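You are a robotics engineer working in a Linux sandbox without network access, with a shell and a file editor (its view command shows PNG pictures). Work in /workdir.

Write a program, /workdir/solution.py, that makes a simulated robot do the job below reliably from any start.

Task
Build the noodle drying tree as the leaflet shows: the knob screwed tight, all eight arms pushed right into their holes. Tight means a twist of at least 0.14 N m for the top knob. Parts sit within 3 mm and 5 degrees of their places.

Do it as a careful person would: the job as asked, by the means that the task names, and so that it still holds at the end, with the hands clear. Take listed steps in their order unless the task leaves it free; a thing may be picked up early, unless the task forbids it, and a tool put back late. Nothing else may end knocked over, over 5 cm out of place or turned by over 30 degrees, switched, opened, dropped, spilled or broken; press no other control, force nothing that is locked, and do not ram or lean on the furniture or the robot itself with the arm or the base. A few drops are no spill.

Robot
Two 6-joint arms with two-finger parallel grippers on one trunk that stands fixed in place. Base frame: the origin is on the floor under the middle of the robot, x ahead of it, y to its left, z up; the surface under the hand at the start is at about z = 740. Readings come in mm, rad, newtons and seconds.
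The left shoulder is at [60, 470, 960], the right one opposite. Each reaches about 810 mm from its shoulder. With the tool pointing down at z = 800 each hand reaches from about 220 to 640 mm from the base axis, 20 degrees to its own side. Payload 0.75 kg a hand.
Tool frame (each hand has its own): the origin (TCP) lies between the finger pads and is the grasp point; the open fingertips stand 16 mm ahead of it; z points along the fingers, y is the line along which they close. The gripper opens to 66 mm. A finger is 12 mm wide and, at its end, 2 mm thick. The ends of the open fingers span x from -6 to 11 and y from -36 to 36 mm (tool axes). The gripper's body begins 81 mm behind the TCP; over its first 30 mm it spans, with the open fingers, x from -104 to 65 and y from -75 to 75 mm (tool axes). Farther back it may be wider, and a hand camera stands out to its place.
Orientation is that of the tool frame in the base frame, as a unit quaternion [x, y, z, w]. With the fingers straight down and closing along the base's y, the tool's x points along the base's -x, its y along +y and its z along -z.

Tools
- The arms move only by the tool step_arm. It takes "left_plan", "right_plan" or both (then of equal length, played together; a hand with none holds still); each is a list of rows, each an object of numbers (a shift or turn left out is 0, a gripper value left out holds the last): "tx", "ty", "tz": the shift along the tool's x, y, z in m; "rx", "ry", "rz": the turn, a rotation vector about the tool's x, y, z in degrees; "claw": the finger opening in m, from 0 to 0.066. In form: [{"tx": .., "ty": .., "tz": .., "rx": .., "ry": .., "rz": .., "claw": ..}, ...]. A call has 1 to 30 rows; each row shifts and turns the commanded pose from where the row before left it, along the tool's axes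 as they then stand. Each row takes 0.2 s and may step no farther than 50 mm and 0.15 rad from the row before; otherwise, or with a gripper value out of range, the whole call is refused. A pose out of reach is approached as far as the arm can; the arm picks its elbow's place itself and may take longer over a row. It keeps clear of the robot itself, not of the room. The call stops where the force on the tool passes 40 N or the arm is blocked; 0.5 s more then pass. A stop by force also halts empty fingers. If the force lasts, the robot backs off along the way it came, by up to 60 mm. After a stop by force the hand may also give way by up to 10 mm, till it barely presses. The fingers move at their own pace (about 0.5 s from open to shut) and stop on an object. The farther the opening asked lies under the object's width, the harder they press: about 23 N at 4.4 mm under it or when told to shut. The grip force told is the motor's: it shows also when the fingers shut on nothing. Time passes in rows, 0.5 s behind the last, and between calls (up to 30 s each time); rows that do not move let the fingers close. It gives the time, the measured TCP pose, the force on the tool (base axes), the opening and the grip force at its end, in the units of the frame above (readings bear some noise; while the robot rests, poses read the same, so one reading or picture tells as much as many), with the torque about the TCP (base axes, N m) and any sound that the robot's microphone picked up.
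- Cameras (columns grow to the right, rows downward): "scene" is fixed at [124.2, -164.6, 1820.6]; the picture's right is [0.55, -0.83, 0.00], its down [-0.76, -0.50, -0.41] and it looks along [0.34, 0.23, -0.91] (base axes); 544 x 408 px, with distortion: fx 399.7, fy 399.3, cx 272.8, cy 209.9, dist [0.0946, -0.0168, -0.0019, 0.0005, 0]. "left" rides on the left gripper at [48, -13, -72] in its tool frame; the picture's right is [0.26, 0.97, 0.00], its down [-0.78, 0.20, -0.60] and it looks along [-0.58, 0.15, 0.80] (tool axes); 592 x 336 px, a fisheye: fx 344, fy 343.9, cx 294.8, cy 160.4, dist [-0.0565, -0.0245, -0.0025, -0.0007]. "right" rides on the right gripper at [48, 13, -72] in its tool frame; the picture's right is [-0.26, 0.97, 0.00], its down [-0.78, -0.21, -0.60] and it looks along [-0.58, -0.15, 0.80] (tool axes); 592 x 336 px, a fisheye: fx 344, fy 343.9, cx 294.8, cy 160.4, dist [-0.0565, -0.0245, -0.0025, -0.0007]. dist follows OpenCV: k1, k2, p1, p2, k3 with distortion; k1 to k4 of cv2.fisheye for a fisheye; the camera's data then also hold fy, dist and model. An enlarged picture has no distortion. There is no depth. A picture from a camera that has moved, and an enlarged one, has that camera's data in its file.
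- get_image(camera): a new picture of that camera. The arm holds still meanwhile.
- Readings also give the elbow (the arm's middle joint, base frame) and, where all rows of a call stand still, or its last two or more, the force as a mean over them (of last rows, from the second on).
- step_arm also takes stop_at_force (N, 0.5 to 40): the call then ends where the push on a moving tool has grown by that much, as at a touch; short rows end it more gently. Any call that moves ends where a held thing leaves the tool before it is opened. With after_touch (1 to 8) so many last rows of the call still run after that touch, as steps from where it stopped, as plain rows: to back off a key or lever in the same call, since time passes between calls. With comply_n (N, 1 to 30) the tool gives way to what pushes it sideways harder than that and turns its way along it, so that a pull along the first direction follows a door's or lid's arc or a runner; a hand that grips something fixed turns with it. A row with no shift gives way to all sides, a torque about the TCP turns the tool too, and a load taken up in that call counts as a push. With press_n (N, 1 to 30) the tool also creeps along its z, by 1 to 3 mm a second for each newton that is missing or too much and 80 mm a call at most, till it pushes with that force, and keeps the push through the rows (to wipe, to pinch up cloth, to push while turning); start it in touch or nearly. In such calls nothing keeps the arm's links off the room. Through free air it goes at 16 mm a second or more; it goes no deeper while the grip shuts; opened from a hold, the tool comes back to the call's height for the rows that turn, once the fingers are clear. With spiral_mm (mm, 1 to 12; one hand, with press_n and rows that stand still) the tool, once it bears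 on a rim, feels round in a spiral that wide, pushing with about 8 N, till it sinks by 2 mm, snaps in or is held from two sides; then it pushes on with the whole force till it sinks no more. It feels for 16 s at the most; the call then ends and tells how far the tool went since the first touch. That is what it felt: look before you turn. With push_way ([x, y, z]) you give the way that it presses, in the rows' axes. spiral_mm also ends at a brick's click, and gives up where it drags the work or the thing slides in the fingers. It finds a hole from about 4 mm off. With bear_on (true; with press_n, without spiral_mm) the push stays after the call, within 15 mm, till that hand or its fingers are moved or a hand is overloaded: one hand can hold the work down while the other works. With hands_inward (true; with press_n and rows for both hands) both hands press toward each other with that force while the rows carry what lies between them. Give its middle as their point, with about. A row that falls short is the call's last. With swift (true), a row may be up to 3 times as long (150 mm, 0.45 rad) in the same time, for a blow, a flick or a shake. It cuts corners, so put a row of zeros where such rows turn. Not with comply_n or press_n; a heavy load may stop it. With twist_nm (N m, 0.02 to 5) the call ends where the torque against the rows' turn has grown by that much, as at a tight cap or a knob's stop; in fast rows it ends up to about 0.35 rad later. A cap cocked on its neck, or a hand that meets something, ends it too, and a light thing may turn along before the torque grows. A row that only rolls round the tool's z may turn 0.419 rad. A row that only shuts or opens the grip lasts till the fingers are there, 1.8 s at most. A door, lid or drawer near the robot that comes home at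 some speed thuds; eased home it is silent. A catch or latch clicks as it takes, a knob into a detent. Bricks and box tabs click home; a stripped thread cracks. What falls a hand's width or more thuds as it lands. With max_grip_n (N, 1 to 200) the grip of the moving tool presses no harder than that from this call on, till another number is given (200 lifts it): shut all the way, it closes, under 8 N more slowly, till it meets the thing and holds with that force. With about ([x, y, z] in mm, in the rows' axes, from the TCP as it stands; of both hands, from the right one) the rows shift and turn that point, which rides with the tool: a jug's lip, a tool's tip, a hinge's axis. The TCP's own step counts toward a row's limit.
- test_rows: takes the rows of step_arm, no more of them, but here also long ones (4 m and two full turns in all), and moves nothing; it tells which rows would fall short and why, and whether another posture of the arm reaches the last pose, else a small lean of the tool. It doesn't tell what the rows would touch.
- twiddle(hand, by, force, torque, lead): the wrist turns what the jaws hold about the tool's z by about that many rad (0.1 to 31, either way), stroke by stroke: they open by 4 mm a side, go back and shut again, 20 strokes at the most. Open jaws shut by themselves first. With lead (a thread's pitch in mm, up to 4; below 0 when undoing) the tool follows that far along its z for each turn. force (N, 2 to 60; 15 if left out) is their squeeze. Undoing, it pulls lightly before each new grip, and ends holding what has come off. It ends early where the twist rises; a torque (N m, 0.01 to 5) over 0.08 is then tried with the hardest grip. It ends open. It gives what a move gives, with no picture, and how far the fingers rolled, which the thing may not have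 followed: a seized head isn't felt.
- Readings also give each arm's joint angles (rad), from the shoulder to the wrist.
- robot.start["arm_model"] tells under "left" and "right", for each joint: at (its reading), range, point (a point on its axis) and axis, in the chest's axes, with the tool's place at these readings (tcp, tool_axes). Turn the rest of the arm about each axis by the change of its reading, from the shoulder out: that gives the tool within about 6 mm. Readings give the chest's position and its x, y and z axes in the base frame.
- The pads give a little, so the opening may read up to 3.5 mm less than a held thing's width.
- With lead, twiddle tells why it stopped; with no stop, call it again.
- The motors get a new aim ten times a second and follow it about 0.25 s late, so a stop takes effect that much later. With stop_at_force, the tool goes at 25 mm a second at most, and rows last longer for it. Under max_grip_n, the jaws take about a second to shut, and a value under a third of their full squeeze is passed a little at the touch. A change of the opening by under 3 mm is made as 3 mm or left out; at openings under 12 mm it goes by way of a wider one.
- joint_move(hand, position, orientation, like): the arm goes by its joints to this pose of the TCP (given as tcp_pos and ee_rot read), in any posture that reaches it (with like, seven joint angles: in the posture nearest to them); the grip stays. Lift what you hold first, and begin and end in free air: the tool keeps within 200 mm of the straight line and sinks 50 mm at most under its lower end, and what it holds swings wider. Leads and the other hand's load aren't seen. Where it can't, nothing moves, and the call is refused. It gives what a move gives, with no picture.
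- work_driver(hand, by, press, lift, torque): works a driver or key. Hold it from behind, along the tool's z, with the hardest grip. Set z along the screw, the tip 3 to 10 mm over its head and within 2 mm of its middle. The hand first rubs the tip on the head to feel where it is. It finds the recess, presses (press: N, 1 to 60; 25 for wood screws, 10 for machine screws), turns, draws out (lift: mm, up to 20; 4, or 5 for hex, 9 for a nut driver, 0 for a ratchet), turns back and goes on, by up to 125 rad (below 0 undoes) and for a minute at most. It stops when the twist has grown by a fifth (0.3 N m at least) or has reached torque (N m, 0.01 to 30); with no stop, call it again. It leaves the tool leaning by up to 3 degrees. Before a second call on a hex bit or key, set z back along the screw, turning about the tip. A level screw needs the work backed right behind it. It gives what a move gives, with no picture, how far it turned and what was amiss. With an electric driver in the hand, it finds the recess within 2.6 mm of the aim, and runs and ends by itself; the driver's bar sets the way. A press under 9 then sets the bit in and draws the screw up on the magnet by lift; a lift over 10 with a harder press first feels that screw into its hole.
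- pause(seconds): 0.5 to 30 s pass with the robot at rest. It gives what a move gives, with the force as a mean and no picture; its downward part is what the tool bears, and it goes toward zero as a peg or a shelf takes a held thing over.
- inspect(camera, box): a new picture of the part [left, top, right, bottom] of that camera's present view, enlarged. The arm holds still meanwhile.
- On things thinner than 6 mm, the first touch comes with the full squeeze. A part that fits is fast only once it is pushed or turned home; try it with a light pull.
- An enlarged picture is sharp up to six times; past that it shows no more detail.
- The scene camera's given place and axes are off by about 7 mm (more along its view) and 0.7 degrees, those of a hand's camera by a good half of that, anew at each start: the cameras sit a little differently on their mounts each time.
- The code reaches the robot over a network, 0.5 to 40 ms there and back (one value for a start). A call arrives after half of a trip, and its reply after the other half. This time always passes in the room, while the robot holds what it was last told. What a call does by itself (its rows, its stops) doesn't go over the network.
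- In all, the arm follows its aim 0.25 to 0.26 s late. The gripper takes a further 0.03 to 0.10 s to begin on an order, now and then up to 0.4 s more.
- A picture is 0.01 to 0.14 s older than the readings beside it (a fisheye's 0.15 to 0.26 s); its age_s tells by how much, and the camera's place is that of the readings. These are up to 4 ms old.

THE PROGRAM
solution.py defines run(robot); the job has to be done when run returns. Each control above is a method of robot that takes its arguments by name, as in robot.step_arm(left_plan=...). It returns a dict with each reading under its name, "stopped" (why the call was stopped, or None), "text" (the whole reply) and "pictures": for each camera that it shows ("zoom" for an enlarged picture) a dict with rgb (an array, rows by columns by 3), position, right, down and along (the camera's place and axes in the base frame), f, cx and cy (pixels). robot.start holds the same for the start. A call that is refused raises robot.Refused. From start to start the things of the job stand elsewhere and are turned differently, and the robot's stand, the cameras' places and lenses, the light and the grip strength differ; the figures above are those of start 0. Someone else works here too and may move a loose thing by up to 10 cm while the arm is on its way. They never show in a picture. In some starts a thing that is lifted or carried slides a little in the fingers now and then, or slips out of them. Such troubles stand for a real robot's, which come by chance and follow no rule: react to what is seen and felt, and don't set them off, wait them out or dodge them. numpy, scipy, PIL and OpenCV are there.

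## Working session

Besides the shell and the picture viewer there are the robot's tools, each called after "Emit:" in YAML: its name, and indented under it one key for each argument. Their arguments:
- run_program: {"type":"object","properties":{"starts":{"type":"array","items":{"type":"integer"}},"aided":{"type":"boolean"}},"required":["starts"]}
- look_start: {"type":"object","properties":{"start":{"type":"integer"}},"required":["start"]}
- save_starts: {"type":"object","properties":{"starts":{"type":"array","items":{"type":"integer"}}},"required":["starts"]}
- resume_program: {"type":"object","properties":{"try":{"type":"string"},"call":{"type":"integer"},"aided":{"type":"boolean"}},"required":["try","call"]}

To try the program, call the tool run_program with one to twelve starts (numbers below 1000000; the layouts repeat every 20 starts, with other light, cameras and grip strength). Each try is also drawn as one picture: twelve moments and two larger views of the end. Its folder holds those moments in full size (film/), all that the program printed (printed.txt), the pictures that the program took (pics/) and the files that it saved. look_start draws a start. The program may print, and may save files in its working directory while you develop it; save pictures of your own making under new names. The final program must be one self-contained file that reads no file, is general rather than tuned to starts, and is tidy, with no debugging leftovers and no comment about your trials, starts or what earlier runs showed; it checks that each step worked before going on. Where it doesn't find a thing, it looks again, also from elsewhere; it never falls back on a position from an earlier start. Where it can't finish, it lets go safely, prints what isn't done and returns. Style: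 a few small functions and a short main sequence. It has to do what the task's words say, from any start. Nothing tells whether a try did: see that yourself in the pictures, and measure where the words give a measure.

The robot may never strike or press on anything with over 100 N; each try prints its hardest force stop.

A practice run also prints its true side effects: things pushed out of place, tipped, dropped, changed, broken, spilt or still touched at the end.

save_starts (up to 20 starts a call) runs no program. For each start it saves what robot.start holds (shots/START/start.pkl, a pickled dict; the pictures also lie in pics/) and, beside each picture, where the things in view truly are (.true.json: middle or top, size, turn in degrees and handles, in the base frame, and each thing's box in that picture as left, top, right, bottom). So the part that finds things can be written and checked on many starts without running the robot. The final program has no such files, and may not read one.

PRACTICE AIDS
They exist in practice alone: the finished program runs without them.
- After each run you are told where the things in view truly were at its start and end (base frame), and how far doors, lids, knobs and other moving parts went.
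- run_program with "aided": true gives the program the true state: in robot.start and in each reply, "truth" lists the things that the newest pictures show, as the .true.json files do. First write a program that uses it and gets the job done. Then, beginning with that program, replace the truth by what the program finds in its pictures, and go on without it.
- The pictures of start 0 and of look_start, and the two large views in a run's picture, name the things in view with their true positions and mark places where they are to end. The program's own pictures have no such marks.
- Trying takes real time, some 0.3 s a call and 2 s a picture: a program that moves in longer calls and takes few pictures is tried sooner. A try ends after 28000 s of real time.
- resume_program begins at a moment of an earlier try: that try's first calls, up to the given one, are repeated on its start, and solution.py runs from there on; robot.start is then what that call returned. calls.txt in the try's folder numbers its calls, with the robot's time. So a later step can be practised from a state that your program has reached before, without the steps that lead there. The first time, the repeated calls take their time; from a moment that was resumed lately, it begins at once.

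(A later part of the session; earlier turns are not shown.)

```bash
cd /workdir; cat src/30_vision.py src/40_arm.py
```

```text
# ---------------------------------------------------------------- pictures

class Lens:
    def __init__(self, picture):
        self.size = np.array(picture['rgb'].shape[1::-1])
        self.f = np.array([picture['f'], picture.get('fy', picture['f'])])
        self.c = np.array([picture['cx'], picture['cy']])
        self.model, self.dist = picture.get('model'), picture.get('dist')
        axes = np.column_stack([picture['right'], picture['down'], picture['along']])
        self.told = pose(picture['position'], Rotation.from_matrix(axes).as_matrix())

    def pixels(self, points):
        """Where points given in the camera's frame show."""
        x = points[..., :2] / np.maximum(points[..., 2:], 1e-3)
        r2, k = np.sum(x * x, -1, keepdims=True) + 1e-12, self.dist
        if self.model == 'fisheye':
            t = np.minimum(np.arctan(np.sqrt(r2)), 1.25)
            x = x * t * np.polyval([k[3], k[2], k[1], k[0], 1], t * t) / np.sqrt(r2)
        elif self.model == 'radial':
            r2, p = np.minimum(r2, 2.0), np.array([k[3], k[2]])
            x = x * (np.polyval([k[4], k[1], k[0], 1], r2) + 2 * (x @ p)[..., None]) + r2 * p
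        return x * self.f + self.c

    def rays(self, pixels):
        x = (np.asarray(pixels, float) - self.c) / self.f
        for _ in range(25):
            points = np.concatenate([x, np.ones_like(x[..., :1])], -1)
            x = x + (pixels - self.pixels(points)) / self.f
        return unit(points)

    def shows(self, pixels, margin=3):
        return np.all((pixels > margin) & (pixels < self.size - 1 - margin), -1)

    def window(self, points):
        """The box to enlarge for a look at points given in the camera's frame."""
        pixels = self.pixels(points)
        low, high = pixels.min(0), pixels.max(0)
        half = max((high - low).max() / 2, self.size[0] / 12)
        middle = np.clip((low + high) / 2, 12, self.size - 12)
        return [int(v) for v in np.r_[np.maximum(middle - half, 0), np.minimum(middle + half, self.size)]]


class View(Lens):
    """A picture; T is the best guess of its camera's pose, screens are the robot's parts in it."""

    def __init__(self, picture, T=None, screens=()):
        super().__init__(picture)
        self.picture, self.screens = picture, list(screens)
        self.T = self.told if T is None else T
        lab = cv2.cvtColor(picture['rgb'].astype(np.float32) / 255, cv2.COLOR_RGB2Lab)
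        self.lab = cv2.GaussianBlur(lab * np.float32([1, 1.5, 1.5]), (0, 0), 0.8)
        self.maps = None

    def shrunk(self, factor):
        if factor < 1.2:
            return self
        size = np.round(self.size / factor).astype(int)
        f, c = self.f * size / self.size, (self.c + 0.5) * size / self.size - 0.5
        rgb = cv2.resize(self.picture['rgb'], size, interpolation=cv2.INTER_AREA)
        return View(dict(self.picture, rgb=rgb, f=f[0], fy=f[1], cx=c[0], cy=c[1]), self.T, self.screens)

    def on_level(self, pixels, z):
        way = self.rays(pixels) @ self.T[:3, :3].T
        return self.T[:3, 3] + way * (z - self.T[2, 3]) / way[..., 2:]

    def pixels_of(self, points):
        return self.pixels(apply(inv(self.T), points))

    def colours(self, pixels):
        return cv2.remap(self.lab, np.float32(pixels).reshape(1, -1, 2), None, cv2.INTER_LINEAR,
                         borderMode=cv2.BORDER_REPLICATE)[0]

    def edge_maps(self):
        """For twelve directions: how surely an edge with that normal runs near each pixel."""
        if self.maps is None:
            gx, gy = (cv2.Sobel(self.lab, cv2.CV_32F, *d) / 8 for d in ((1, 0), (0, 1)))
            xx, xy, yy = ((a * b).sum(2) for a, b in ((gx, gx), (gx, gy), (gy, gy)))
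            sure, angle = (xx + yy) / (xx + yy + 4), 0.5 * np.arctan2(2 * xy, xx - yy)
            maps = (sure * np.cos(angle - np.float32(k * np.pi / 12)) ** 12 for k in range(12))
            self.maps = np.array([cv2.GaussianBlur(m, (0, 0), 1.0) for m in maps])
        return self.maps

    def outline(self, shape, M, others=(), step=4.0):
        """The visible edge points of a shape at M (camera frame), their pixels and normals."""
        eye = inv(M)[:3, 3]
        points, ways = shape.outline(eye, step * max(norm(eye), 70) / self.f[0])
        seen = apply(M, points)
        keep = (seen[:, 2] > 15) & self.shows(self.pixels(seen))
        for other, N in [(shape, M), *others, *(self.screens if shape.solids else ())]:
            if other.solids and keep.any():
                N = inv(N)
                for solid in other.solids:
                    keep[keep] = ~solid.hides(N[:3, 3], apply(N, seen[keep]))
        pixels = self.pixels(seen[keep])
        along = unit(self.pixels(seen[keep] + 0.1 * ways[keep] @ M[:3, :3].T) - pixels + 1e-9)
        return points[keep], pixels, along[:, ::-1] * [1, -1]

    def edges_near(self, pixels, normals, reach):
        """The four strongest edges across each outline point: their offsets and how sure they are."""
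        steps = np.arange(-np.ceil(reach) - 2, np.ceil(reach) + 3)
        line = pixels[:, None] + normals[:, None] * steps[:, None]
        along = normals[:, None, ::-1] * [1, -1]
        profile = sum(cv2.remap(self.lab, np.float32(line + side * along), None, cv2.INTER_LINEAR,
                                borderMode=cv2.BORDER_REPLICATE) for side in (-1.5, 0, 1.5)) / 3
        slope = norm(profile[:, 2:] - profile[:, :-2]) / 2
        a, b, c = slope[:, :-2], slope[:, 1:-1], slope[:, 2:]
        peaks = np.where((b >= a) & (b > c), b, 0)
        offsets = steps[2:-2] + np.clip(0.5 * (a - c) / np.minimum(a - 2 * b + c, -1e-6), -0.5, 0.5)
        best = np.argsort(-peaks, 1)[:, :4]
        peaks = np.take_along_axis(peaks, best, 1)
        sure = peaks ** 2 / (peaks ** 2 + 1.2 ** 2) * np.sqrt(peaks / (peaks[:, :1] + 1e-6))
        return np.take_along_axis(offsets, best, 1), sure

    def best_shift(self, items, reach, others=()):
        """The shift, in pixels, that lays the outlines of (shape, M) items best on edges; and its score."""
        outlines = [self.outline(shape, M, [*items, *others]) for shape, M in items]
        pixels, normals = (np.vstack([o[k] for o in outlines]) for k in (1, 2))
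        if len(pixels) < 12:
            return np.zeros(2), 0.0
        maps, (width, height) = self.edge_maps(), self.size
        scores = np.zeros((2 * reach + 1, 2 * reach + 1), np.float32)
        kinds = np.round(bearing(normals.T) / np.pi * 12).astype(int) % 12
        for kind, (u, v) in zip(kinds, np.round(pixels).astype(int) - reach):
            u0, v0, u1, v1 = max(u, 0), max(v, 0), min(u + len(scores), width), min(v + len(scores), height)
            scores[v0 - v:v1 - v, u0 - u:u1 - u] += maps[kind, v0:v1, u0:u1]
        v, u = np.unravel_index(scores.argmax(), scores.shape)
        return np.array([u - reach, v - reach]), scores[v, u] / (len(pixels) + 6)


def fit(pairs, model, spread, reaches, x=None):
    """Fit parameters x, each known beforehand to its spread, so that outlines lie on edges.

    pairs holds (view, shape), and model(x) gives each shape's pose in its view's frame.
    Returns x and, for each pair, the share of its outline that found an edge and the outline's length.
    """
    spread = np.asarray(spread, float)
    x = np.zeros(len(spread)) if x is None else np.array(x, float)
    found, count = np.zeros(len(pairs)), np.zeros(len(pairs))
    for reach in reaches:
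        poses, seen = model(x), []
        for i, (view, shape) in enumerate(pairs):
            others = [(s, N) for k, ((v, s), N) in enumerate(zip(pairs, poses)) if v is view and k != i and shape.solids]
            points, pixels, normals = view.outline(shape, poses[i], others)
            if len(points):
                seen.append((i, points, pixels, normals, *view.edges_near(pixels, normals, reach)))
        if not seen:
            break
        offsets, sure = (np.vstack([s[k] for s in seen]) for k in (4, 5))
        slopes = []
        for step in np.diag(spread) * 1e-4:
            moved = model(x + step)
            slopes.append(np.concatenate([
                np.zeros(len(points)) if np.array_equal(moved[i], poses[i])
                else np.sum((pairs[i][0].pixels(apply(moved[i], points)) - pixels) * normals, 1) * 1e4
                for i, points, pixels, normals, _, _ in seen]))
        J, start = np.transpose(slopes), x
        for width in reach * np.array([0.6, 0.5, 0.4, 0.35, 0.3, 0.3]):
            miss = offsets - (J @ ((x - start) / spread))[:, None]
            likely = sure * np.exp(-0.5 * (miss / width) ** 2)
            weight = likely / (likely.sum(1, keepdims=True) + 0.15) / (2 * width ** 2)
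            x = x + spread * np.linalg.solve((J.T * weight.sum(1)) @ J + np.eye(len(x)),
                                             J.T @ (weight * miss).sum(1) - x / spread)
        owner = np.concatenate([np.full(len(s[1]), s[0]) for s in seen])
        count = np.bincount(owner, minlength=len(pairs))
        found = np.bincount(owner, likely.max(1), len(pairs)) / np.maximum(count, 1)
    return x, found, count


# ---------------------------------------------------------------- the arms

UPPER_ARM, FOREARM, HAND, ELBOW_BEND = 305.8, 300.0, 199.7, 0.1963
TOOL_AXES = turn([0, np.pi / 2, 0])
# How far a joint's command has to lead it against friction, for a falling and a rising angle.
LEAD = np.array([[-0.25, -1.55, -0.55, -0.25, -0.3, -0.2], [0.25, 0.55, 0.3, 0.25, 0.3, 0.2]]) * DEG
ROW_KEYS = 'tx', 'ty', 'tz', 'rx', 'ry', 'rz'
OPEN = 66.0


def strain(q):
    """How awkward a posture is: near full stretch, near a straight wrist, or twisted."""
    return 0.15 / max(q[2] - 0.2, 0.01) + 0.15 / max(abs(q[4]) - 0.12, 0.01) + 0.15 * (q[3] ** 2 + 0.5 * q[5] ** 2)


class Arm:
    """One arm. Its joint angles q are the readings put right by the calibrated offsets."""

    def __init__(self, robot, side, readings):
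        self.robot, self.side, self.readings = robot, side, readings
        self.sign = 1 if side == 'left' else -1
        self.mirror = np.array([self.sign, 1, 1, self.sign, 1, self.sign])
        model = readings['arm_model'][side]
        self.used = [j for j, (low, high) in enumerate(model['range']) if high > low]
        self.limits = np.array(model['range'])[self.used].T
        self.shoulder = np.round(np.add(readings['chest position'], model['point'][1]))
        self.offset = np.zeros(6)
        self.picture = readings['pictures'][side]
        self.camera = self.told_camera = inv(self.told) @ Lens(self.picture).told
        self.forget_aim()

    def forget_aim(self):
        """After a stop, the robot goes on from where the arm stands."""
        self.lead, self.rising = LEAD.copy(), np.zeros(6, int)
        self.command = self.angles(self.told)

    def reading(self, name):
        return np.array(self.readings[f'{self.side}_{name}'])

    def angles(self, told):
        """The motors' angles, refined by a told tool pose. The right arm's are mirrored."""
        read = self.reading('joint angles')[self.used] * self.mirror
        fine = min(self.postures(told), key=lambda q: norm(q - read), default=read)
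        return fine if norm(fine - read) < 0.1 else read

    @property
    def told(self):
        return pose(self.reading('tcp_pos'), Rotation.from_quat(self.reading('ee_rot')).as_matrix())

    @property
    def q(self):
        return self.angles(self.told) + self.offset

    @property
    def T(self):
        return self.forward(self.q)

    @property
    def gap(self):
        return float(self.reading('finger_gap'))

    def forearm(self, q):
        """The forearm's pose at the wrist, x along it."""
        waist, upper = yawed(-q[0]), q[1] + ELBOW_BEND
        axes = waist @ turn([0, q[1] + q[2] - np.pi / 2, 0])
        return pose(self.shoulder + UPPER_ARM * waist @ [np.sin(upper), 0, np.cos(upper)] + FOREARM * axes[:, 0], axes)

    def forward(self, q):
        wrist = turn([-q[3], 0, 0]) @ turn([0, q[4], 0]) @ turn([-q[5], 0, 0])
        return self.forearm(q) @ pose(HAND * wrist[:, 0], wrist @ TOOL_AXES)

    def postures(self, T):
        """The two postures that put the tool at T, or none."""
        w = T[:3, 3] - HAND * T[:3, 2] - self.shoulder
        span = norm(w)
        if not 120 < span < UPPER_ARM + FOREARM - 3:
            return []
        at_shoulder = np.arccos((UPPER_ARM ** 2 + span ** 2 - FOREARM ** 2) / (2 * UPPER_ARM * span))
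        at_elbow = np.arccos((UPPER_ARM ** 2 + FOREARM ** 2 - span ** 2) / (2 * UPPER_ARM * FOREARM))
        q = [-bearing(w), np.arccos(w[2] / span) - at_shoulder - ELBOW_BEND, np.pi - at_elbow + ELBOW_BEND]
        M = self.forearm(q)[:3, :3].T @ T[:3, :3] @ TOOL_AXES.T
        return [np.array(q + [-np.arctan2(s * M[1, 0], -s * M[2, 0]), s * np.arccos(np.clip(M[0, 0], -1, 1)),
                              -np.arctan2(s * M[0, 1], s * M[0, 2])]) for s in (1, -1)]

    def solve(self, T, near=None):
        """The posture for T within the joints' ranges: the easiest one, or that nearest to near."""
        low, high = self.limits + self.offset + [[0.06], [-0.06]]
        return min((q for q in self.postures(T) if np.all((q > low) & (q < high))),
                   key=lambda q: strain(q) if near is None else norm(q - near), default=None)

    def straight(self, q, T, step):
        """The postures on a straight line from posture q to the tool pose T, or None."""
        start, path = self.forward(q), [q]
        gap = gap_to(start, T)
        count = int(max(norm(gap[:3]), 300 * norm(gap[3:])) / step) + 1
        for k in range(1, count + 1):
            path.append(self.solve(nudged(start, gap * k / count), path[-1]))
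            if path[-1] is None or abs(path[-1][4]) < 0.1 or np.abs(path[-1] - path[-2]).max() > 0.25 + step / 60:
                return None
        return path[1:]

    def body(self, q, gap):
        """The arm's shapes and their poses."""
        T = self.forward(q)
        fingers = [(FINGERS[side], T @ pose([0, side * gap / 2, 0])) for side in (1, -1)]
        return fingers + [(PALM[self.side], T), (FOREARM_SHAPE, self.forearm(q))]

    def call(self, name, **options):
        reply = getattr(self.robot, name)(**options)
        self.readings.update(reply)
        return reply

    def rows_to(self, command):
        before, self.command = self.command, command
        for count in itertools.count(1):
            poses = [self.forward(before + (command - before) * k / count) for k in range(count + 1)]
            steps = [inv(A) @ B for A, B in zip(poses, poses[1:])]
            steps = np.array([np.r_[D[:3, 3] / 1000, turn_of(D[:3, :3]) / DEG] for D in steps])
            if norm(steps[:, :3]).max() < 0.049 and norm(steps[:, 3:]).max() < 8.4:
                return [dict(zip(ROW_KEYS, map(float, step))) for step in steps]

    def play(self, rows, **options):
        for k in range(0, len(rows), 30):
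            reply = self.call('step_arm', **{f'{self.side}_plan': rows[k:k + 30]}, **options)
            if reply['stopped'] or 'out of reach' in reply['text']:
                self.forget_aim()
                raise Trouble(f"the {self.side} arm fell short: {reply['stopped'] or 'out of reach'}")

    def swing(self, q):
        """Go by the joints, which also gets past a straight wrist."""
        command, like = q - self.offset + self.lead.mean(0), np.zeros(7)
        T, like[self.used] = self.forward(command), command * self.mirror
        try:
            reply = self.call('joint_move', hand=self.side, position=T[:3, 3].tolist(), like=like.tolist(),
                              orientation=Rotation.from_matrix(T[:3, :3]).as_quat().tolist())
        except self.robot.Refused as refusal:
            raise Trouble(f'the {self.side} arm cannot swing: {refusal}')
        self.command = command
        if reply['stopped']:
            self.forget_aim()
            raise Trouble(f"the {self.side} arm fell short: {reply['stopped']}")

    def follow(self, path, free=True):
        """Run through postures, leading each joint by its friction. In free air, learn that lead."""
        rows, start, joints = [], self.q, np.arange(6)
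        for before, q in zip([start, *path], path):
            self.rising = np.where(np.abs(q - before) > 1e-4, q > before, self.rising)
            for aim in [q] if rows else [before, q]:
                rows += self.rows_to(aim - self.offset + self.lead[self.rising, joints])
        self.play(rows)
        if free:
            short = np.clip(path[-1] - self.q, -0.008, 0.008)
            if norm(path[-1] - start) > 0.3:
                self.lead += short
            else:
                self.lead[self.rising, joints] += 0.7 * short
            self.lead = np.clip(self.lead, LEAD - 1.5 * DEG, LEAD + 1.5 * DEG)

    def glide(self, T, step=12.0, free=True):
        path = self.straight(self.q, T, step)
        if path is None:
            raise Trouble(f'out of reach for the {self.side} arm')
        self.follow(path, free)

    def settle(self, T, within=0.7, tries=4):
        for _ in range(tries):
            miss = gap_to(self.T, T)
            if max(norm(miss[:3]), 60 * norm(miss[3:])) < within:
                break
            self.glide(T)

    def relax(self):
        """Aim between the leads, where friction holds the arm still."""
        self.play(self.rows_to(self.q - self.offset + self.lead.mean(0)))

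    def set_gap(self, gap, force=200):
        self.play([{'claw': float(np.clip(gap, 0, OPEN)) / 1000}, {}], max_grip_n=force)
```

```bash
cd /workdir; cat src/50_workshop.py src/60_handle.py; cat dev/build.sh dev/hooks.py dev/xlib.py
```

```text
# ---------------------------------------------------------------- the workshop

def spread(mm, degrees):
    """Spreads for a pose; each may be one number or three, in base axes."""
    return np.r_[np.broadcast_to(mm, 3), np.broadcast_to(degrees, 3) * DEG] + 1e-6


class Room:
    """What one arm and its load have to keep clear of, as things stand now."""

    def __init__(self, shop, arm, without=()):
        self.arm, partner = arm, shop.partner(arm)
        self.load = [(t.shape, inv(arm.T) @ t.T) for t in shop.things if t.rides_on(arm)]
        standing = [(t.shape, t.T) for t in shop.things if not t.rides_on(arm) and t not in without] + shop.keep_out
        self.large = [(shape, inv(T)) for shape, T in standing if shape.solids[0].radius > 100]
        self.points = np.vstack([apply(T, shape.skin) for shape, T in standing] + [np.zeros((1, 3))])
        self.partner = np.vstack([apply(T, shape.skin) for shape, T in partner.body(partner.q, partner.gap)])

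    def clearance(self, q, gap, loaded=False):
        least, tool = 100.0, self.arm.forward(q)
        for shape, T in self.arm.body(q, gap) + [(shape, tool @ grip) for shape, grip in self.load if loaded]:
            corners, back = apply(T, shape.corners), inv(T)
            least = min(least, corners[:, 2].min() - TABLE, shape.distance(apply(back, self.points)),
                        shape.distance(apply(back, self.partner)) - 10,
                        *(large.distance(apply(N, corners)) for large, N in self.large))
        return least

    def route(self, goal):
        """Postures between which the arm can swing to the goal, or None."""
        arm, start, gap = self.arm, self.arm.q, self.arm.gap
        ends = self.clearance(start, gap, True), self.clearance(goal, gap, True)

        def is_free(path):
            legs = [between(arm, a, b, 20) for a, b in zip(path, path[1:])]
            steps = [q for leg in legs for q in leg]
            return all(self.clearance(steps[k], gap, True) > min(25, ends[0] - 2 + 3 * k, ends[1] - 2 + 3 * (len(steps) - 1 - k))
                       for k in sorted(range(len(steps)), key=lambda k: k % 5))

        def aside(q, shift):
            T = arm.forward(q)
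            inward = unit((arm.shoulder - T[:3, 3]) * [1, 1, 0])
            return arm.solve(pose(shift[0] * UP + shift[1] * inward - shift[2] * T[:3, 2]) @ T, q)

        shifts = [(0, 0, 0), (70, 0, 0), (0, 0, 70), (150, 40, 0), (60, 0, 120), (230, 100, 0), (100, 180, 0), (280, 200, 0)]
        for a, b in sorted(itertools.product(shifts, shifts), key=lambda pair: norm(pair).sum()):
            path = [start, aside(start, a), aside(goal, b), goal]
            if all(q is not None for q in path) and is_free(path):
                return path
        return None


def between(arm, a, b, step):
    """Postures from a to b, about step apart at the tool."""
    ways = [gap_to(arm.forward(a + (b - a) * s), arm.forward(a + (b - a) * (s + 0.25))) for s in (0, 0.25, 0.5, 0.75)]
    length = max(sum(max(norm(way[:3]), 250 * norm(way[3:])) for way in ways), 150 * np.abs(b - a).max())
    count = int(np.ceil(length / step - 0.01))
    return [a + (b - a) * (k + 1) / count for k in range(count)]


class Workshop:
    """The two arms and what is known of the things on the table."""

    def __init__(self, robot):
        self.robot, readings = robot, dict(robot.start)
        self.left, self.right = Arm(robot, 'left', readings), Arm(robot, 'right', readings)
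        self.things, self.keep_out = [], []

    def partner(self, arm):
        return self.right if arm is self.left else self.left

    def all(self, kind):
        return [thing for thing in self.things if thing.kind == kind]

    def __getitem__(self, kind):
        return self.all(kind)[0]

    def travel(self, arm, goal):
        """Swing the arm to a posture by a free way."""
        route = Room(self, arm).route(goal)
        if route is None:
            raise Trouble(f'no free way for the {arm.side} arm')
        steps = [q for a, b in zip(route, route[1:]) for q in between(arm, a, b, 6)]
        for straight_wrist, stretch in itertools.groupby(steps, key=lambda q: abs(q[4]) < 0.16):
            stretch = list(stretch)
            if straight_wrist:
                arm.swing(stretch[-1])
            else:
                eased = 0.5 - 0.5 * np.cos(np.linspace(0, np.pi, len(stretch) // 4 + 3)[1:])
                arm.follow([stretch[k] for k in np.round(eased * (len(stretch) - 1)).astype(int)])

    def look(self, arm, points=None):
        """A view from the arm's camera, enlarged around the points if there are any."""
        if points is None:
            picture = self.robot.get_image(camera=arm.side)['pictures'][arm.side]
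        else:
            window = Lens(arm.picture).window(apply(inv(arm.T @ arm.camera), points))
            picture = self.robot.inspect(camera=arm.side, box=window)['pictures']['zoom']
        view = View(picture)
        view.arm, view.angles, view.gap = arm, arm.angles(view.told @ inv(arm.told_camera)), arm.gap
        view.T = arm.forward(view.angles + arm.offset) @ arm.camera
        view.poses = {thing: thing.T @ inv(thing.place) for thing in self.things}
        partner = self.partner(arm)
        bodies = arm.body(view.angles + arm.offset, arm.gap)[:2] + partner.body(partner.q, partner.gap)
        view.screens = [(shape, inv(view.T) @ T) for shape, T in bodies]
        return view

    def refine(self, views, loose, shaky=(), reach=6.0):
        """Fit the poses of the loose things {thing: spread}, and of the shaky views' cameras.

        Returns, for each thing, the least share of its outline that a view found an edge for.
        """
        things, shaky = list(loose), list(shaky)
        poses = [thing.T for thing in things]
        then = [[view.poses[t] @ t.place if isinstance(t.carrier, Arm) else t.T for t in things] for view in views]
        for view in views:
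            view.screens = view.screens + [(t.shape, inv(view.T) @ t.T) for t in self.things if t not in loose]

        def model(x):
            x = x.reshape(-1, 6)
            cameras = [inv(nudged(v.T, x[len(things) + shaky.index(v)]) if v in shaky else v.T) for v in views]
            return [camera @ nudged(T, dx) for camera, placed in zip(cameras, then) for T, dx in zip(placed, x)]

        spreads = np.concatenate([*loose.values()] + [spread(1.5, 0.3)] * len(shaky))
        x = None
        for grain, reaches in (reach / 10, (10, 7, 5)), (reach / 25, (7, 4)), (reach / 60, (5, 3, 2.5)):
            coarse = [v.shrunk(grain * v.f[0] / max(norm(v.T[:3, 3] - poses[0][:3, 3]), 80)) for v in views]
            x, found, count = fit([(v, t.shape) for v in coarse for t in things], model, spreads, reaches, x)
        for thing, T, dx in zip(things, poses, x.reshape(-1, 6)):
            thing.T = nudged(T, dx)
        for view, dx in zip(shaky, x.reshape(-1, 6)[len(things):]):
            view.T = nudged(view.T, dx)
        found = np.where(count > 10, found, np.inf).reshape(len(views), -1).min(0)
        return dict(zip(things, np.where(found > 1, 0, found)))

    def watch(self, arm, point, azimuth, dip, subjects=(), distance=200):
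        """Bring the arm's camera to look at a point, as nearly as it can in that azimuth and that steeply down."""
        partner, room, options = self.partner(arm), Room(self, arm), []
        for aside, steeper, farther, roll in itertools.product(range(-45, 46, 15), (0, -10, 12, 25), (0, 50, 110), (0, 30, -30)):
            way = azimuth + aside * DEG, min(dip + steeper * DEG, 88 * DEG)
            along = yawed(way[0]) @ [np.cos(way[1]), 0, -np.sin(way[1])]
            eye = point - (distance + farther) * along
            R = turn(roll * DEG * along) @ pointing(way[0], np.pi / 2 - way[1]) @ aligning(arm.camera[:3, 2], UP)
            q = arm.solve(pose(eye - R @ arm.camera[:3, 3], R))
            if q is not None:
                options.append((0.5 * strain(q) + abs(aside) / 20 + abs(steeper) / 15 + farther / 70 + abs(roll) / 80, eye, q))
        screens = partner.body(partner.q, partner.gap) + [(t.shape, t.T) for t in self.things if t not in subjects]
        for _, eye, q in sorted(options, key=lambda option: option[0])[:120]:
            hidden = np.any([solid.hides(apply(inv(T), eye), apply(inv(T), around(point, 14)))
                             for shape, T in screens for solid in shape.solids], 0)
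            if abs(q[4]) > 0.2 and hidden.mean() < 0.4 and room.clearance(q, arm.gap, True) > 20 and room.route(q):
                return self.travel(arm, q)
        raise Trouble(f'no place for the {arm.side} camera')

# ---------------------------------------------------------------- taking and putting

FLIP = pose(R=turn([np.pi, 0, 0]))
# Per part, in the order of preference: the hand's leans from the part's axis in degrees,
# the heights on that axis to grip at, and how far toward the fingertips it lies.
GRIPS = {
    'post': ((68, 76, 84), (-46, -34), (0, 8, 12)),
    'long sleeve': ((55, 65, 75), (20, 32), (0, 6)),
    'dark hub': ((42, 48), (5, 7, 9), (2, 6)),
    'short sleeve': ((45, 55, 65), (4, 10), (0, 6)),
    'red hub': ((25, 35, 15), (4, 6, 8), (2, 6)),
    'washer': ((20, 30, 10), (1.5, 3, 4), (11.5,)),
    'knob': ((0,), (2, 5), (8,)),
    'dowel': ((60, 70, 80, 90), (0,), (7, 12)),
}
WIDTHS = {'post': 14, 'long sleeve': 32, 'short sleeve': 32, 'dark hub': 60, 'red hub': 60, 'washer': 38, 'knob': 29.4, 'dowel': 9}


def around(point, radius):
    return point + radius * np.r_[np.eye(3), -np.eye(3)]


def backed(T, distance):
    return T @ pose([0, 0, -distance])


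def plan_grasp(shop, arm, part, grips):
    """The best free grasp: the tool's pose in the part's frame, and the opening to come with."""
    options = []
    for (i, lean), (j, height), (k, depth) in itertools.product(*map(enumerate, grips)):
        for side in (np.eye(4), FLIP)[:1 if part.kind in ('post', 'knob') else 2]:
            for azimuth in range(0, 360, 90 if part.kind == 'post' else 10):
                grip = side @ pose([0, 0, height], pointing(azimuth * DEG, lean * DEG)) @ pose([-4.5, 0, -depth])
                T = part.T @ grip
                q = arm.solve(T) if T[2, 2] < -0.15 else None
                if q is not None:
                    options.append((strain(q) + 0.2 * (i + j + k) + 3 * abs(T[2, 1]), grip, side, q))
    room = Room(shop, arm, without=[part])
    for _, grip, side, q in sorted(options, key=lambda option: option[0])[:250]:
        for opening in np.minimum(WIDTHS[part.kind] + np.array([16, 9]), OPEN):
            path = room.clearance(q, opening) > 1.5 and arm.straight(q, backed(part.T @ grip, 55), 14)
            if path and all(room.clearance(p, opening) > 3 for p in path):
                part.T = part.T @ side
                return side @ grip, opening
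    return None


def take(shop, arm, part):
    grip, opening = plan_grasp(shop, arm, part, GRIPS[part.kind])
    shop.travel(arm, arm.solve(backed(part.T @ grip, 55), arm.solve(part.T @ grip)))
    arm.set_gap(opening)
    T = part.T @ grip
    arm.glide(backed(T, 28))
    arm.settle(backed(T, 28), 1.0)
    arm.glide(T, 6)
    arm.settle(T, 0.8, 2)
    arm.set_gap(0)
    part.ride_on(arm)
    arm.glide(lifted(arm.T, 50))
#!/bin/bash
# no argument: the final program; else with hooks and an experiment file
cd /workdir
if [ -z "$1" ]; then cat src/*.py > solution.py; else cat src/*.py dev/hooks.py "$@" > solution.py; fi
python3 -m py_compile solution.py && rm -rf __pycache__ && wc -l solution.py

# ======== development hooks (never part of the final program)
import pickle, time, os, traceback
np.set_printoptions(precision=2, suppress=True, linewidth=170)
NAMES = {'weighted tree base': 'base', 'square post': 'post', 'thick washer': 'washer', 'top knob': 'knob', 'dowel arm': 'dowel'}
class Counted:
    def __init__(self, robot, n=0):
        self._r, self.n, self.start, self.Refused, self.last_truth = robot, n, robot.start, robot.Refused, robot.start.get('truth')
    def __getattr__(self, name):
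        f = getattr(self._r, name)
        def g(**kw):
            self.n += 1
            r = f(**kw)
            if r.get('truth'): self.last_truth = r['truth']
            return r
        return g
SHOP = []
class _P(pickle.Pickler):
    def persistent_id(self, o):
        if isinstance(o, Counted): return 'robot'
        if isinstance(o, type) and o.__name__ in globals() and globals()[o.__name__] is o and o.__name__ in ('Workshop','Arm','Thing','View','Lens','Shape','Solid','Job'): return 'cls:' + o.__name__
        for k, v in SHAPES.items():
            if o is v: return 'shape:' + k
        if o is FOREARM_SHAPE: return 'g:FOREARM_SHAPE'
        for k in (1,-1):
            if o is FINGERS[k]: return 'e:FINGERS[%d]'%k
        for k in PALM:
            if o is PALM[k]: return 'e:PALM[%r]'%k
class _U(pickle.Unpickler):
    def persistent_load(self, pid):
        if pid == 'robot': return self.robot
        a, b = pid.split(':')
        return SHAPES[b] if a == 'shape' else eval(b) if a=='e' else globals()[b]
def dump(obj, name):
    with open(name, 'wb') as f: _P(f).dump(obj)
def load(name, robot=None):
    with open(name, 'rb') as f:
        u = _U(f); u.robot = robot; return u.load()
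def checkpoint(shop, name):
    shop.n_calls = shop.robot.n
    dump(shop, f'cp_{name}.pkl'); print(f'CHECKPOINT {name} at call {shop.robot.n} t={shop.left.readings["time_s"]:.0f} cpu={time.process_time():.0f}')
def resume(robot, run, name):
    robot = Counted(robot); shop = load(f'/workdir/runs/{run}/cp_{name}.pkl', robot); robot.n = shop.n_calls; SHOP[:] = [shop]
    return shop
def true_things(truth):
    out = []
    for t in truth:
        n = NAMES.get(t['name'], t['name']); a = np.radians(t['yaw']); c = np.array(t['centre'], float)
        if n not in SHAPES: continue
        if n == 'dowel': c[2] = 762.5; out.append(Thing(n, pose(c, yawed(a) @ turn([0, np.pi / 2, 0]))))
        elif n == 'post':
            out.append(Thing(n, pose(c, yawed(a + np.pi / 2) @ turn([0, np.pi / 2, 0]))))
            out.append(Thing('parts board', pose(c + yawed(a + np.pi / 2) @ [-3, -115, -21], yawed(a + np.pi / 2))))
        else:
            if n == 'washer': c[2] = t['foot_top_z'][0] + 4.5
            out.append(Thing(n, pose(c, yawed(a))))
    D = np.array([t.at for t in out if t.kind == 'dowel'])
    if len(D) > 1:
        d = D[D[:, 1].argmax()] - D[D[:, 1].argmin()]
        out.append(Thing('dowel board', pose([*D.mean(0)[:2], 744], yawed(bearing(d) - np.pi / 2))))
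    return out
def show_truth(shop, *kinds, look=True):
    T = shop.robot.get_image(camera='scene').get('truth', []) if look else shop.robot.last_truth or []
    for t in T:
        if NAMES.get(t['name'], t['name']) in kinds: print('   TRUTH', t['name'], t['centre'], 'yaw', t['yaw'], 'tilt', t['tilt'], t['foot_top_z'])
def draw(view, things, scale=1, color=(0, 255, 0)):
    im = cv2.resize(view.picture['rgb'][:, :, ::-1].copy(), None, fx=scale, fy=scale, interpolation=cv2.INTER_CUBIC)
    items = [(t.shape, inv(view.T) @ t.T) if isinstance(t, Thing) else t for t in things]
    for s, M in items:
        for u in (view.outline(s, M, [i for i in items if i[0] is not s or i[1] is not M], 6.0 / scale)[1] + 0.5) * scale - 0.5:
            cv2.circle(im, tuple((u * 16).round().astype(int)), 10, color, -1, cv2.LINE_AA, 4)
    return im
def dbg(shop, views, things, tag=''):
    os.makedirs('dbg', exist_ok=True)
    for k, v in enumerate(views): cv2.imwrite(f'dbg/{shop.robot.n:04d}_{k}{tag}.jpg', draw(v, things), [1, 90])
def ps(T): return f'{T[:3,3]} z{T[:3,2]} yaw {np.degrees(bearing(T[:3,0])):.1f}'
def gs(g): return f'{g[:3]} {np.degrees(g[3:])}'
def goto(shop, arm, T):
    q = arm.solve(T); assert q is not None, T
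    shop.travel(arm, q)
def around(P, r): return P + r*np.r_[np.eye(3),-np.eye(3)]
def compare(shop, arm, loose, P, azs, dips=(30,40,50,20), r=45, tag='', dist=200):
    O = shop.partner(arm); vs = []
    for az in azs:
        shop.watch(O, P, az, dips[0]*DEG, list(loose), dist)
        O.call('pause', seconds=0.5); print('   holder', arm.T[:3,3], 'observer az', np.degrees(bearing((O.T@O.camera)[:3,2])).round())
        vs.append(shop.look(O, around(P, r)))
    vs.append(shop.look(arm))
    dump((shop, vs), f'v_{tag}.pkl')
    T0 = [t.T for t in loose]
    f = shop.refine(vs, loose, vs[:-1])
    for t, T in zip(loose, T0): print('   ', t.kind, '%.2f' % f[t], gs(gap_to(T, t.T)), ps(t.T))
    dbg(shop, vs, list(loose), tag)
    return vs
FLOG = []
_play = Arm.play
def _logged(self, rows, **o):
    _play(self, rows, **o)
    FLOG.append((self.side, self.command.copy(), self.angles(self.told), self.reading('ft_force'), self.reading('moment')))
    pickle.dump(FLOG, open('flog.pkl','wb'))
Arm.play = _logged
def st(arm, T): return f"miss {gs(gap_to(arm.T, T))} F {arm.reading('ft_force')} gap {arm.gap} {arm.readings['text'].split('sound')[-1][:60] if 'sound' in arm.readings['text'] else ''}"
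def survey_part(shop, arm, part):
    az = bearing(part.at - arm.shoulder)
    arm.set_gap(OPEN) if arm.gap < 60 else None
    shop.watch(arm, part.at, az, 60*DEG, [part, shop['parts board'], shop['dowel board']], 220)
    v = shop.look(arm, around(part.at, 60)); T0 = part.T
    f = shop.refine([v], {part: spread([3,3,.1],[.2,.2,3])}); print('  look', part.kind, f[part], gs(gap_to(T0, part.T))); dbg(shop,[v],[part])
_swing = Arm.swing
def _sw(self, q):
    t, q0 = self.readings['time_s'], self.q; _swing(self, q)
    print('   swing', self.side, 'dq', q - q0, 'dt %.1f' % (self.readings['time_s'] - t), 'miss', np.degrees(q - self.q))
Arm.swing = _sw
```

```bash
cd /workdir; cat dev/x1.py dev/x4.py dev/x5.py dev/lib.py; cat dev/mont.py; ls runs/016_start4 runs/011_start4; tail -30 runs/016_start4/printed.txt
```

```text
def setup4(robot):
    shop = Workshop(Counted(robot)); L, R = shop.left, shop.right
    L.offset=np.radians([0.14,-0.17,0.28,-0.28,-0.71,0.99]); L.camera=twist(np.r_[-4.97,1.71,2.19,np.radians([-0.06,-0.28,-0.02])])@L.told_camera
    R.offset=np.radians([0.31,-1.17,1.64,-1.94,-2.37,-1.39]); R.camera=twist(np.r_[6.43,0.74,-5.07,np.radians([-0.3,-0.29,0.])])@R.told_camera
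    shop.things = true_things(pickle.load(open('/workdir/runs/006_start4/log.pkl','rb'))['log'][0]['truth'])
    return shop
def goto(shop, arm, T):
    q = arm.solve(T, arm.q); assert q is not None, T
    shop.travel(arm, q)
def run(robot):
    shop = setup4(robot); L, R = shop.left, shop.right
    post, base = shop['post'], shop['base']
    goto(shop, R, pose([330,-330,1000], pointing(.3,0)))
    # grasp: tool leaning toward the post's foot
    G = pose([0,0,-114.5+68], pointing(0, 68*DEG))   # in the post's frame: x points down when lying
    print(ps(post.T @ G))
    pre = post.T @ G @ pose([0,0,-60])
    goto(shop, L, pre); print('miss', gs(gap_to(L.T, pre))); L.settle(pre); print('miss', gs(gap_to(L.T, pre)))
    v = shop.look(L); T0 = post.T
    print(shop.refine([v], {post: spread([2,2,.5],[.3,.3,2]), shop['parts board']: spread([2,2,.5],[.3,.3,2])}), gs(gap_to(T0, post.T))); dbg(shop,[v],shop.things)
    L.set_gap(34)
    L.glide(post.T @ G @ pose([0,0,-15])); print('miss', gs(gap_to(L.T, post.T @ G @ pose([0,0,-15]))))
    L.glide(post.T @ G, 6); print('miss', gs(gap_to(L.T, post.T @ G)))
    L.settle(post.T @ G); print('miss', gs(gap_to(L.T, post.T @ G)))
    L.set_gap(0); print('gap', L.gap, L.reading('grip_force'), 'miss', gs(gap_to(L.T, post.T @ G)))
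    post.ride_on(L)
    L.glide(lifted(L.T, 60))
    v = shop.look(L); dbg(shop,[v],[post])
    # upright over the base
    az = bearing(base.at - L.shoulder); yaw = az + wrap(bearing(base.T[:3,0]) - az, np.pi/2)
    target = pose(base.at + [0,0,16+114.5+12], yawed(yaw))
    goto(shop, L, lifted(target, 30) @ inv(post.place)); print(L.q)
    L.glide(target @ inv(post.place)); L.settle(target @ inv(post.place))
    P = base.at + [0,0,26]
    shop.watch(R, P, [(yaw + a*DEG, d*DEG, 200) for a in (110,100,120,90,80) for d in (30,40,50)]); print(R.q, ps(R.T))
    R.call('pause', seconds=0.5)
    pts = P + 40*np.r_[np.eye(3),-np.eye(3)]
    vs = [shop.look(R, pts), shop.look(R), shop.look(L), shop.look(L, pts)]
    dbg(shop, vs, [post, base], 'a')
    dump((shop,vs), 'v1.pkl')
    T0, T1 = post.T, base.T
    print(shop.refine(vs, {post: spread(3,3), base: spread([2,2,1],[.2,.2,2])}, vs[:2]), gs(gap_to(T0, post.T)), gs(gap_to(T1, base.T)))
    dbg(shop, vs, [post, base], 'b')
    show_truth(shop, 'post', 'base')
    checkpoint(shop, 'post')
def run(robot):
    shop = resume(robot, '011_start4', 'sleeve'); L, R = shop.left, shop.right
    post, base = shop['post'], shop['base']
    post.T = pose([396,96,862.5], yawed(-72*DEG))
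    top = post.at + [0,0,104]
    def at(t, h, d=(0,0,0), tilt=0, dy=0):
        v = yawed(yaw + 135*DEG) @ [1,0,0]
        return pose(apply(post.T, [0,0,98.5+h]) + d, turn(v*tilt*DEG) @ yawed(yaw+dy*DEG)) @ pose([0,0,12]) @ inv(t.place)
    s = shop['dark hub']; survey_part(shop, L, s)
    take(shop, L, s); print(L.gap, ps(s.place))
    az = bearing(L.T[:3,2]) - bearing(s.T[:3,0]); want = -60*DEG - az
    yaw = want + wrap(bearing(post.T[:3,0]) - want, np.pi/2)
    goto(shop, L, at(s, 40)); L.glide(at(s, 22)); L.settle(at(s,22)); L.relax()
    compare(shop, L, {s: spread(3,3), post: spread([2,2,.5],[.3,.3,2])}, top+[0,0,10], (45*DEG, 115*DEG), dips=(20,), tag='hub')
    yaw += wrap(bearing(post.T[:3,0]) - yaw, np.pi/2)
    shop.yaw = yaw
    checkpoint(shop, 'hub')
    for d in ((1.2,0,0), (0,-.7,0), (0,0,0)):
        L.glide(at(s, 2.5, d), 6); L.settle(at(s, 2.5, d), 0.3, 5); print(d, st(L, at(s, 2.5, d)))
        for h in (-2,-6):
            L.glide(at(s, h, d), 1.5, free=False); print('   ', h, st(L, at(s, h, d)))
        show_truth(shop, 'post', 'dark hub')
        L.glide(lifted(L.T, 9), 3, free=False)
    u = yawed(yaw + 45*DEG) @ [1,0,0]
    for d, dy in (((0,0,0),0), ((1,0,0),0), ((-1,0,0),0), ((0,1,0),2), ((0,-1,0),-2)):
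        d = np.array(d)
        T = at(s, 3, d+2.2*u, 9, dy); L.glide(T, 6); L.settle(T, 0.4, 3); print('tilted', d, dy, st(L, T))
        for h, k, tilt in (-1, 2.2, 9), (-3, -3, 9), (-5, 0, 4), (-9, 0, 0):
            T = at(s, h, d+k*u, tilt, dy); L.glide(T, 1.5 if tilt==9 else 4, free=False); print('   ', h, st(L, T))
        show_truth(shop, 'post', 'dark hub')
        L.glide(lifted(L.T, 12), 3, free=False)
        show_truth(shop, 'post')
def run(robot):
    shop = resume(robot, '016_start4', 'hub'); L, R = shop.left, shop.right
    def step(d, n=1, still=0):
        v = L.forward(L.command)[:3,:3].T @ np.array(d) / 1000 / n
        L.play([dict(tx=v[0],ty=v[1],tz=v[2])]*n + [{}]*still); L.command = L.solve(pose(d) @ L.forward(L.command), L.command)
        g = gap_to(L.told, L.forward(L.command)); return g
    step([0,0,25],3)
    for k in range(14): g = step([0,0,.3]); print('up.3', L.told[:3,3], gs(g))
    for k in range(7): g = step([0,0,4]); print('up4', L.told[:3,3], gs(g))
    for k in range(7): g = step([0,0,4],8); print('up4/8', L.told[:3,3], gs(g))
    for k in range(5): g = step([0,0,0],1,5); print('still', L.told[:3,3], gs(g))
import glob,sys,pickle,json,os
for _f in sorted(glob.glob('/workdir/src/*.py')): exec(compile(open(_f).read(),_f,'exec'))
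sys.path.insert(0,'/workdir/dev')
from mont import mont
np.set_printoptions(precision=2,suppress=True,linewidth=170)
def shot(n): return pickle.load(open(f'/workdir/shots/{n}/start.pkl','rb'))
def rect(v,x=(150,1000),y=(-700,750),z=740,res=3):
    X,Y=np.meshgrid(np.arange(x[1],x[0],-res),np.arange(y[1],y[0],-res),indexing='ij')
    p=v.pixels_of(np.stack([X,Y,0*X+z],-1)).astype(np.float32)
    im=cv2.remap(v.picture['rgb'][:,:,::-1].copy(),p,None,cv2.INTER_CUBIC)
    for a in range(200,x[1],100):
        for b in range(-700,y[1],100): cv2.circle(im,(int((y[1]-b)/res),int((x[1]-a)/res)),2 if (b==0 or a==500) else 1,(255,0,0),-1)
    return im
exec(compile(open('/workdir/dev/hooks.py').read(),'hooks','exec'))
import cv2,glob,numpy as np,sys
def mont(files,cols=3,out='/tmp/a.png',w=592,label=True):
    im=[]
    for f in files:
        a=cv2.imread(f) if isinstance(f,str) else f
        s=w/a.shape[1]; a=cv2.resize(a,None,fx=s,fy=s,interpolation=cv2.INTER_AREA if s<1 else cv2.INTER_CUBIC)
        if label and isinstance(f,str): cv2.putText(a,f.split('/')[-1][:-4],(4,14),0,0.45,(0,255,255),1)
        im.append(a)
    rows=[]
    for i in range(0,len(im),cols):
        r=im[i:i+cols]; h=max(a.shape[0] for a in r)
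        r=[np.pad(a,((0,h-a.shape[0]),(0,w-a.shape[1]),(0,0))) for a in r]
        r+= [np.zeros((h,w,3),np.uint8)]*(cols-len(r)); rows.append(np.hstack(r))
    cv2.imwrite(out,np.vstack(rows))
if __name__=='__main__':
    mont(sys.argv[3:],int(sys.argv[1]),w=int(sys.argv[2]))
runs/011_start4:
calls.txt
cp_sleeve.pkl
dbg
film
film.png
flog.pkl
pics
printed.txt
solution.py
v_sleeve.pkl

runs/016_start4:
calls.txt
cp_hub.pkl
dbg
film
film.png
flog.pkl
pics
printed.txt
solution.py
v_hub.pkl
    -3 miss [-1.19  0.74 -1.63] [-0.03  0.46 -0.17] F [ 10.6 -10.9  -0.6] gap 58.2 
    -5 miss [-0.4   0.17 -1.61] [ 0.01  0.14 -0.16] F [  9.5 -10.7   0.2] gap 58.2 
    -9 miss [-1.15  0.62 -1.5 ] [-0.02 -0.02 -0.33] F [  9.1 -10.7  -1.2] gap 58.2 
   TRUTH square post [397.0, 95.0, 863.0] yaw -162.0 tilt 1 [748.0, 977.0]
   TRUTH dark hub [398.0, 94.0, 964.0] yaw -72.0 tilt 0 [952.0, 976.0]
   TRUTH square post [396.0, 95.0, 863.0] yaw -162.0 tilt 0 [748.0, 977.0]
tilted [-1  0  0] 0 miss [-0.15  0.68 -0.42] [-0.08 -0.24  0.11] F [ 10.  -11.5  -0.1] gap 58.2 
    -1 miss [0.29 0.56 0.07] [-0.15 -0.08  0.11] F [ 1.  -1.4  5.3] gap 58.2 
    -3 miss [-0.39 -0.27  0.19] [-0.24  0.14 -0.2 ] F [  9.7 -11.9   0.2] gap 58.2 
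    -5 miss [ 0.91 -0.34 -0.1 ] [ 0.08  0.   -0.11] F [  7.1 -11.2  -1.7] gap 58.2 
    -9 miss [ 0.1  -0.08  0.51] [ 0.2   0.1  -0.09] F [  8.8 -11.6  -0.7] gap 58.2 
   TRUTH square post [395.0, 95.0, 863.0] yaw -162.0 tilt 0 [748.0, 977.0]
   TRUTH dark hub [395.0, 95.0, 962.0] yaw -72.0 tilt 0 [950.0, 974.0]
   TRUTH square post [396.0, 96.0, 862.0] yaw -162.0 tilt 0 [748.0, 977.0]
tilted [0 1 0] 2 miss [0.23 0.2  1.28] [ 0.09 -0.15  0.19] F [  7.8 -11.4   0.3] gap 58.2 
    -1 miss [0.26 0.07 0.38] [ 0.13 -0.02  0.22] F [ 1.7 -1.6  5.2] gap 58.2 
    -3 miss [-0.34  0.54 -0.01] [-0.06 -0.    0.03] F [ 10.  -11.5   0. ] gap 58.2 
    -5 miss [-1.13  0.28 -0.59] [ 0.16 -0.01 -0.14] F [  9.6 -10.8  -0.4] gap 58.2 
    -9 miss [-1.38 -0.76 -1.25] [ 0.04 -0.14 -0.55] F [  8.6 -11.5  -0.7] gap 58.2 
   TRUTH square post [396.0, 96.0, 863.0] yaw -161.0 tilt 1 [748.0, 977.0]
   TRUTH dark hub [397.0, 97.0, 964.0] yaw -69.0 tilt 0 [952.0, 976.0]
   TRUTH square post [397.0, 96.0, 863.0] yaw -161.0 tilt 1 [748.0, 977.0]
tilted [ 0 -1  0] -2 miss [-0.7  -0.11 -0.14] [-0.31  0.22  0.  ] F [-6.9  7.6 -1.9] gap 58.2 
    -1 miss [-1.08 -0.45 -0.84] [-0.04 -0.05 -0.41] F [ 1.8 -1.4  5.5] gap 58.2 
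    -3 miss [-1.07 -0.1  -0.54] [ 0.39  0.07 -0.4 ] F [  9.7 -12.1   0.1] gap 58.2 
    -5 miss [-0.28  0.64 -1.24] [ 0.2  -0.07 -0.39] F [  9.9 -10.7  -0.4] gap 58.2 
    -9 miss [-0.93  0.69 -0.84] [ 0.35 -0.14 -0.39] F [  9.7 -10.1  -0.9] gap 58.2 
   TRUTH square post [396.0, 95.0, 863.0] yaw -163.0 tilt 1 [748.0, 977.0]
   TRUTH dark hub [397.0, 94.0, 964.0] yaw -74.0 tilt 0 [951.0, 976.0]
   TRUTH square post [396.0, 95.0, 863.0] yaw -163.0 tilt 0 [748.0, 977.0]
```

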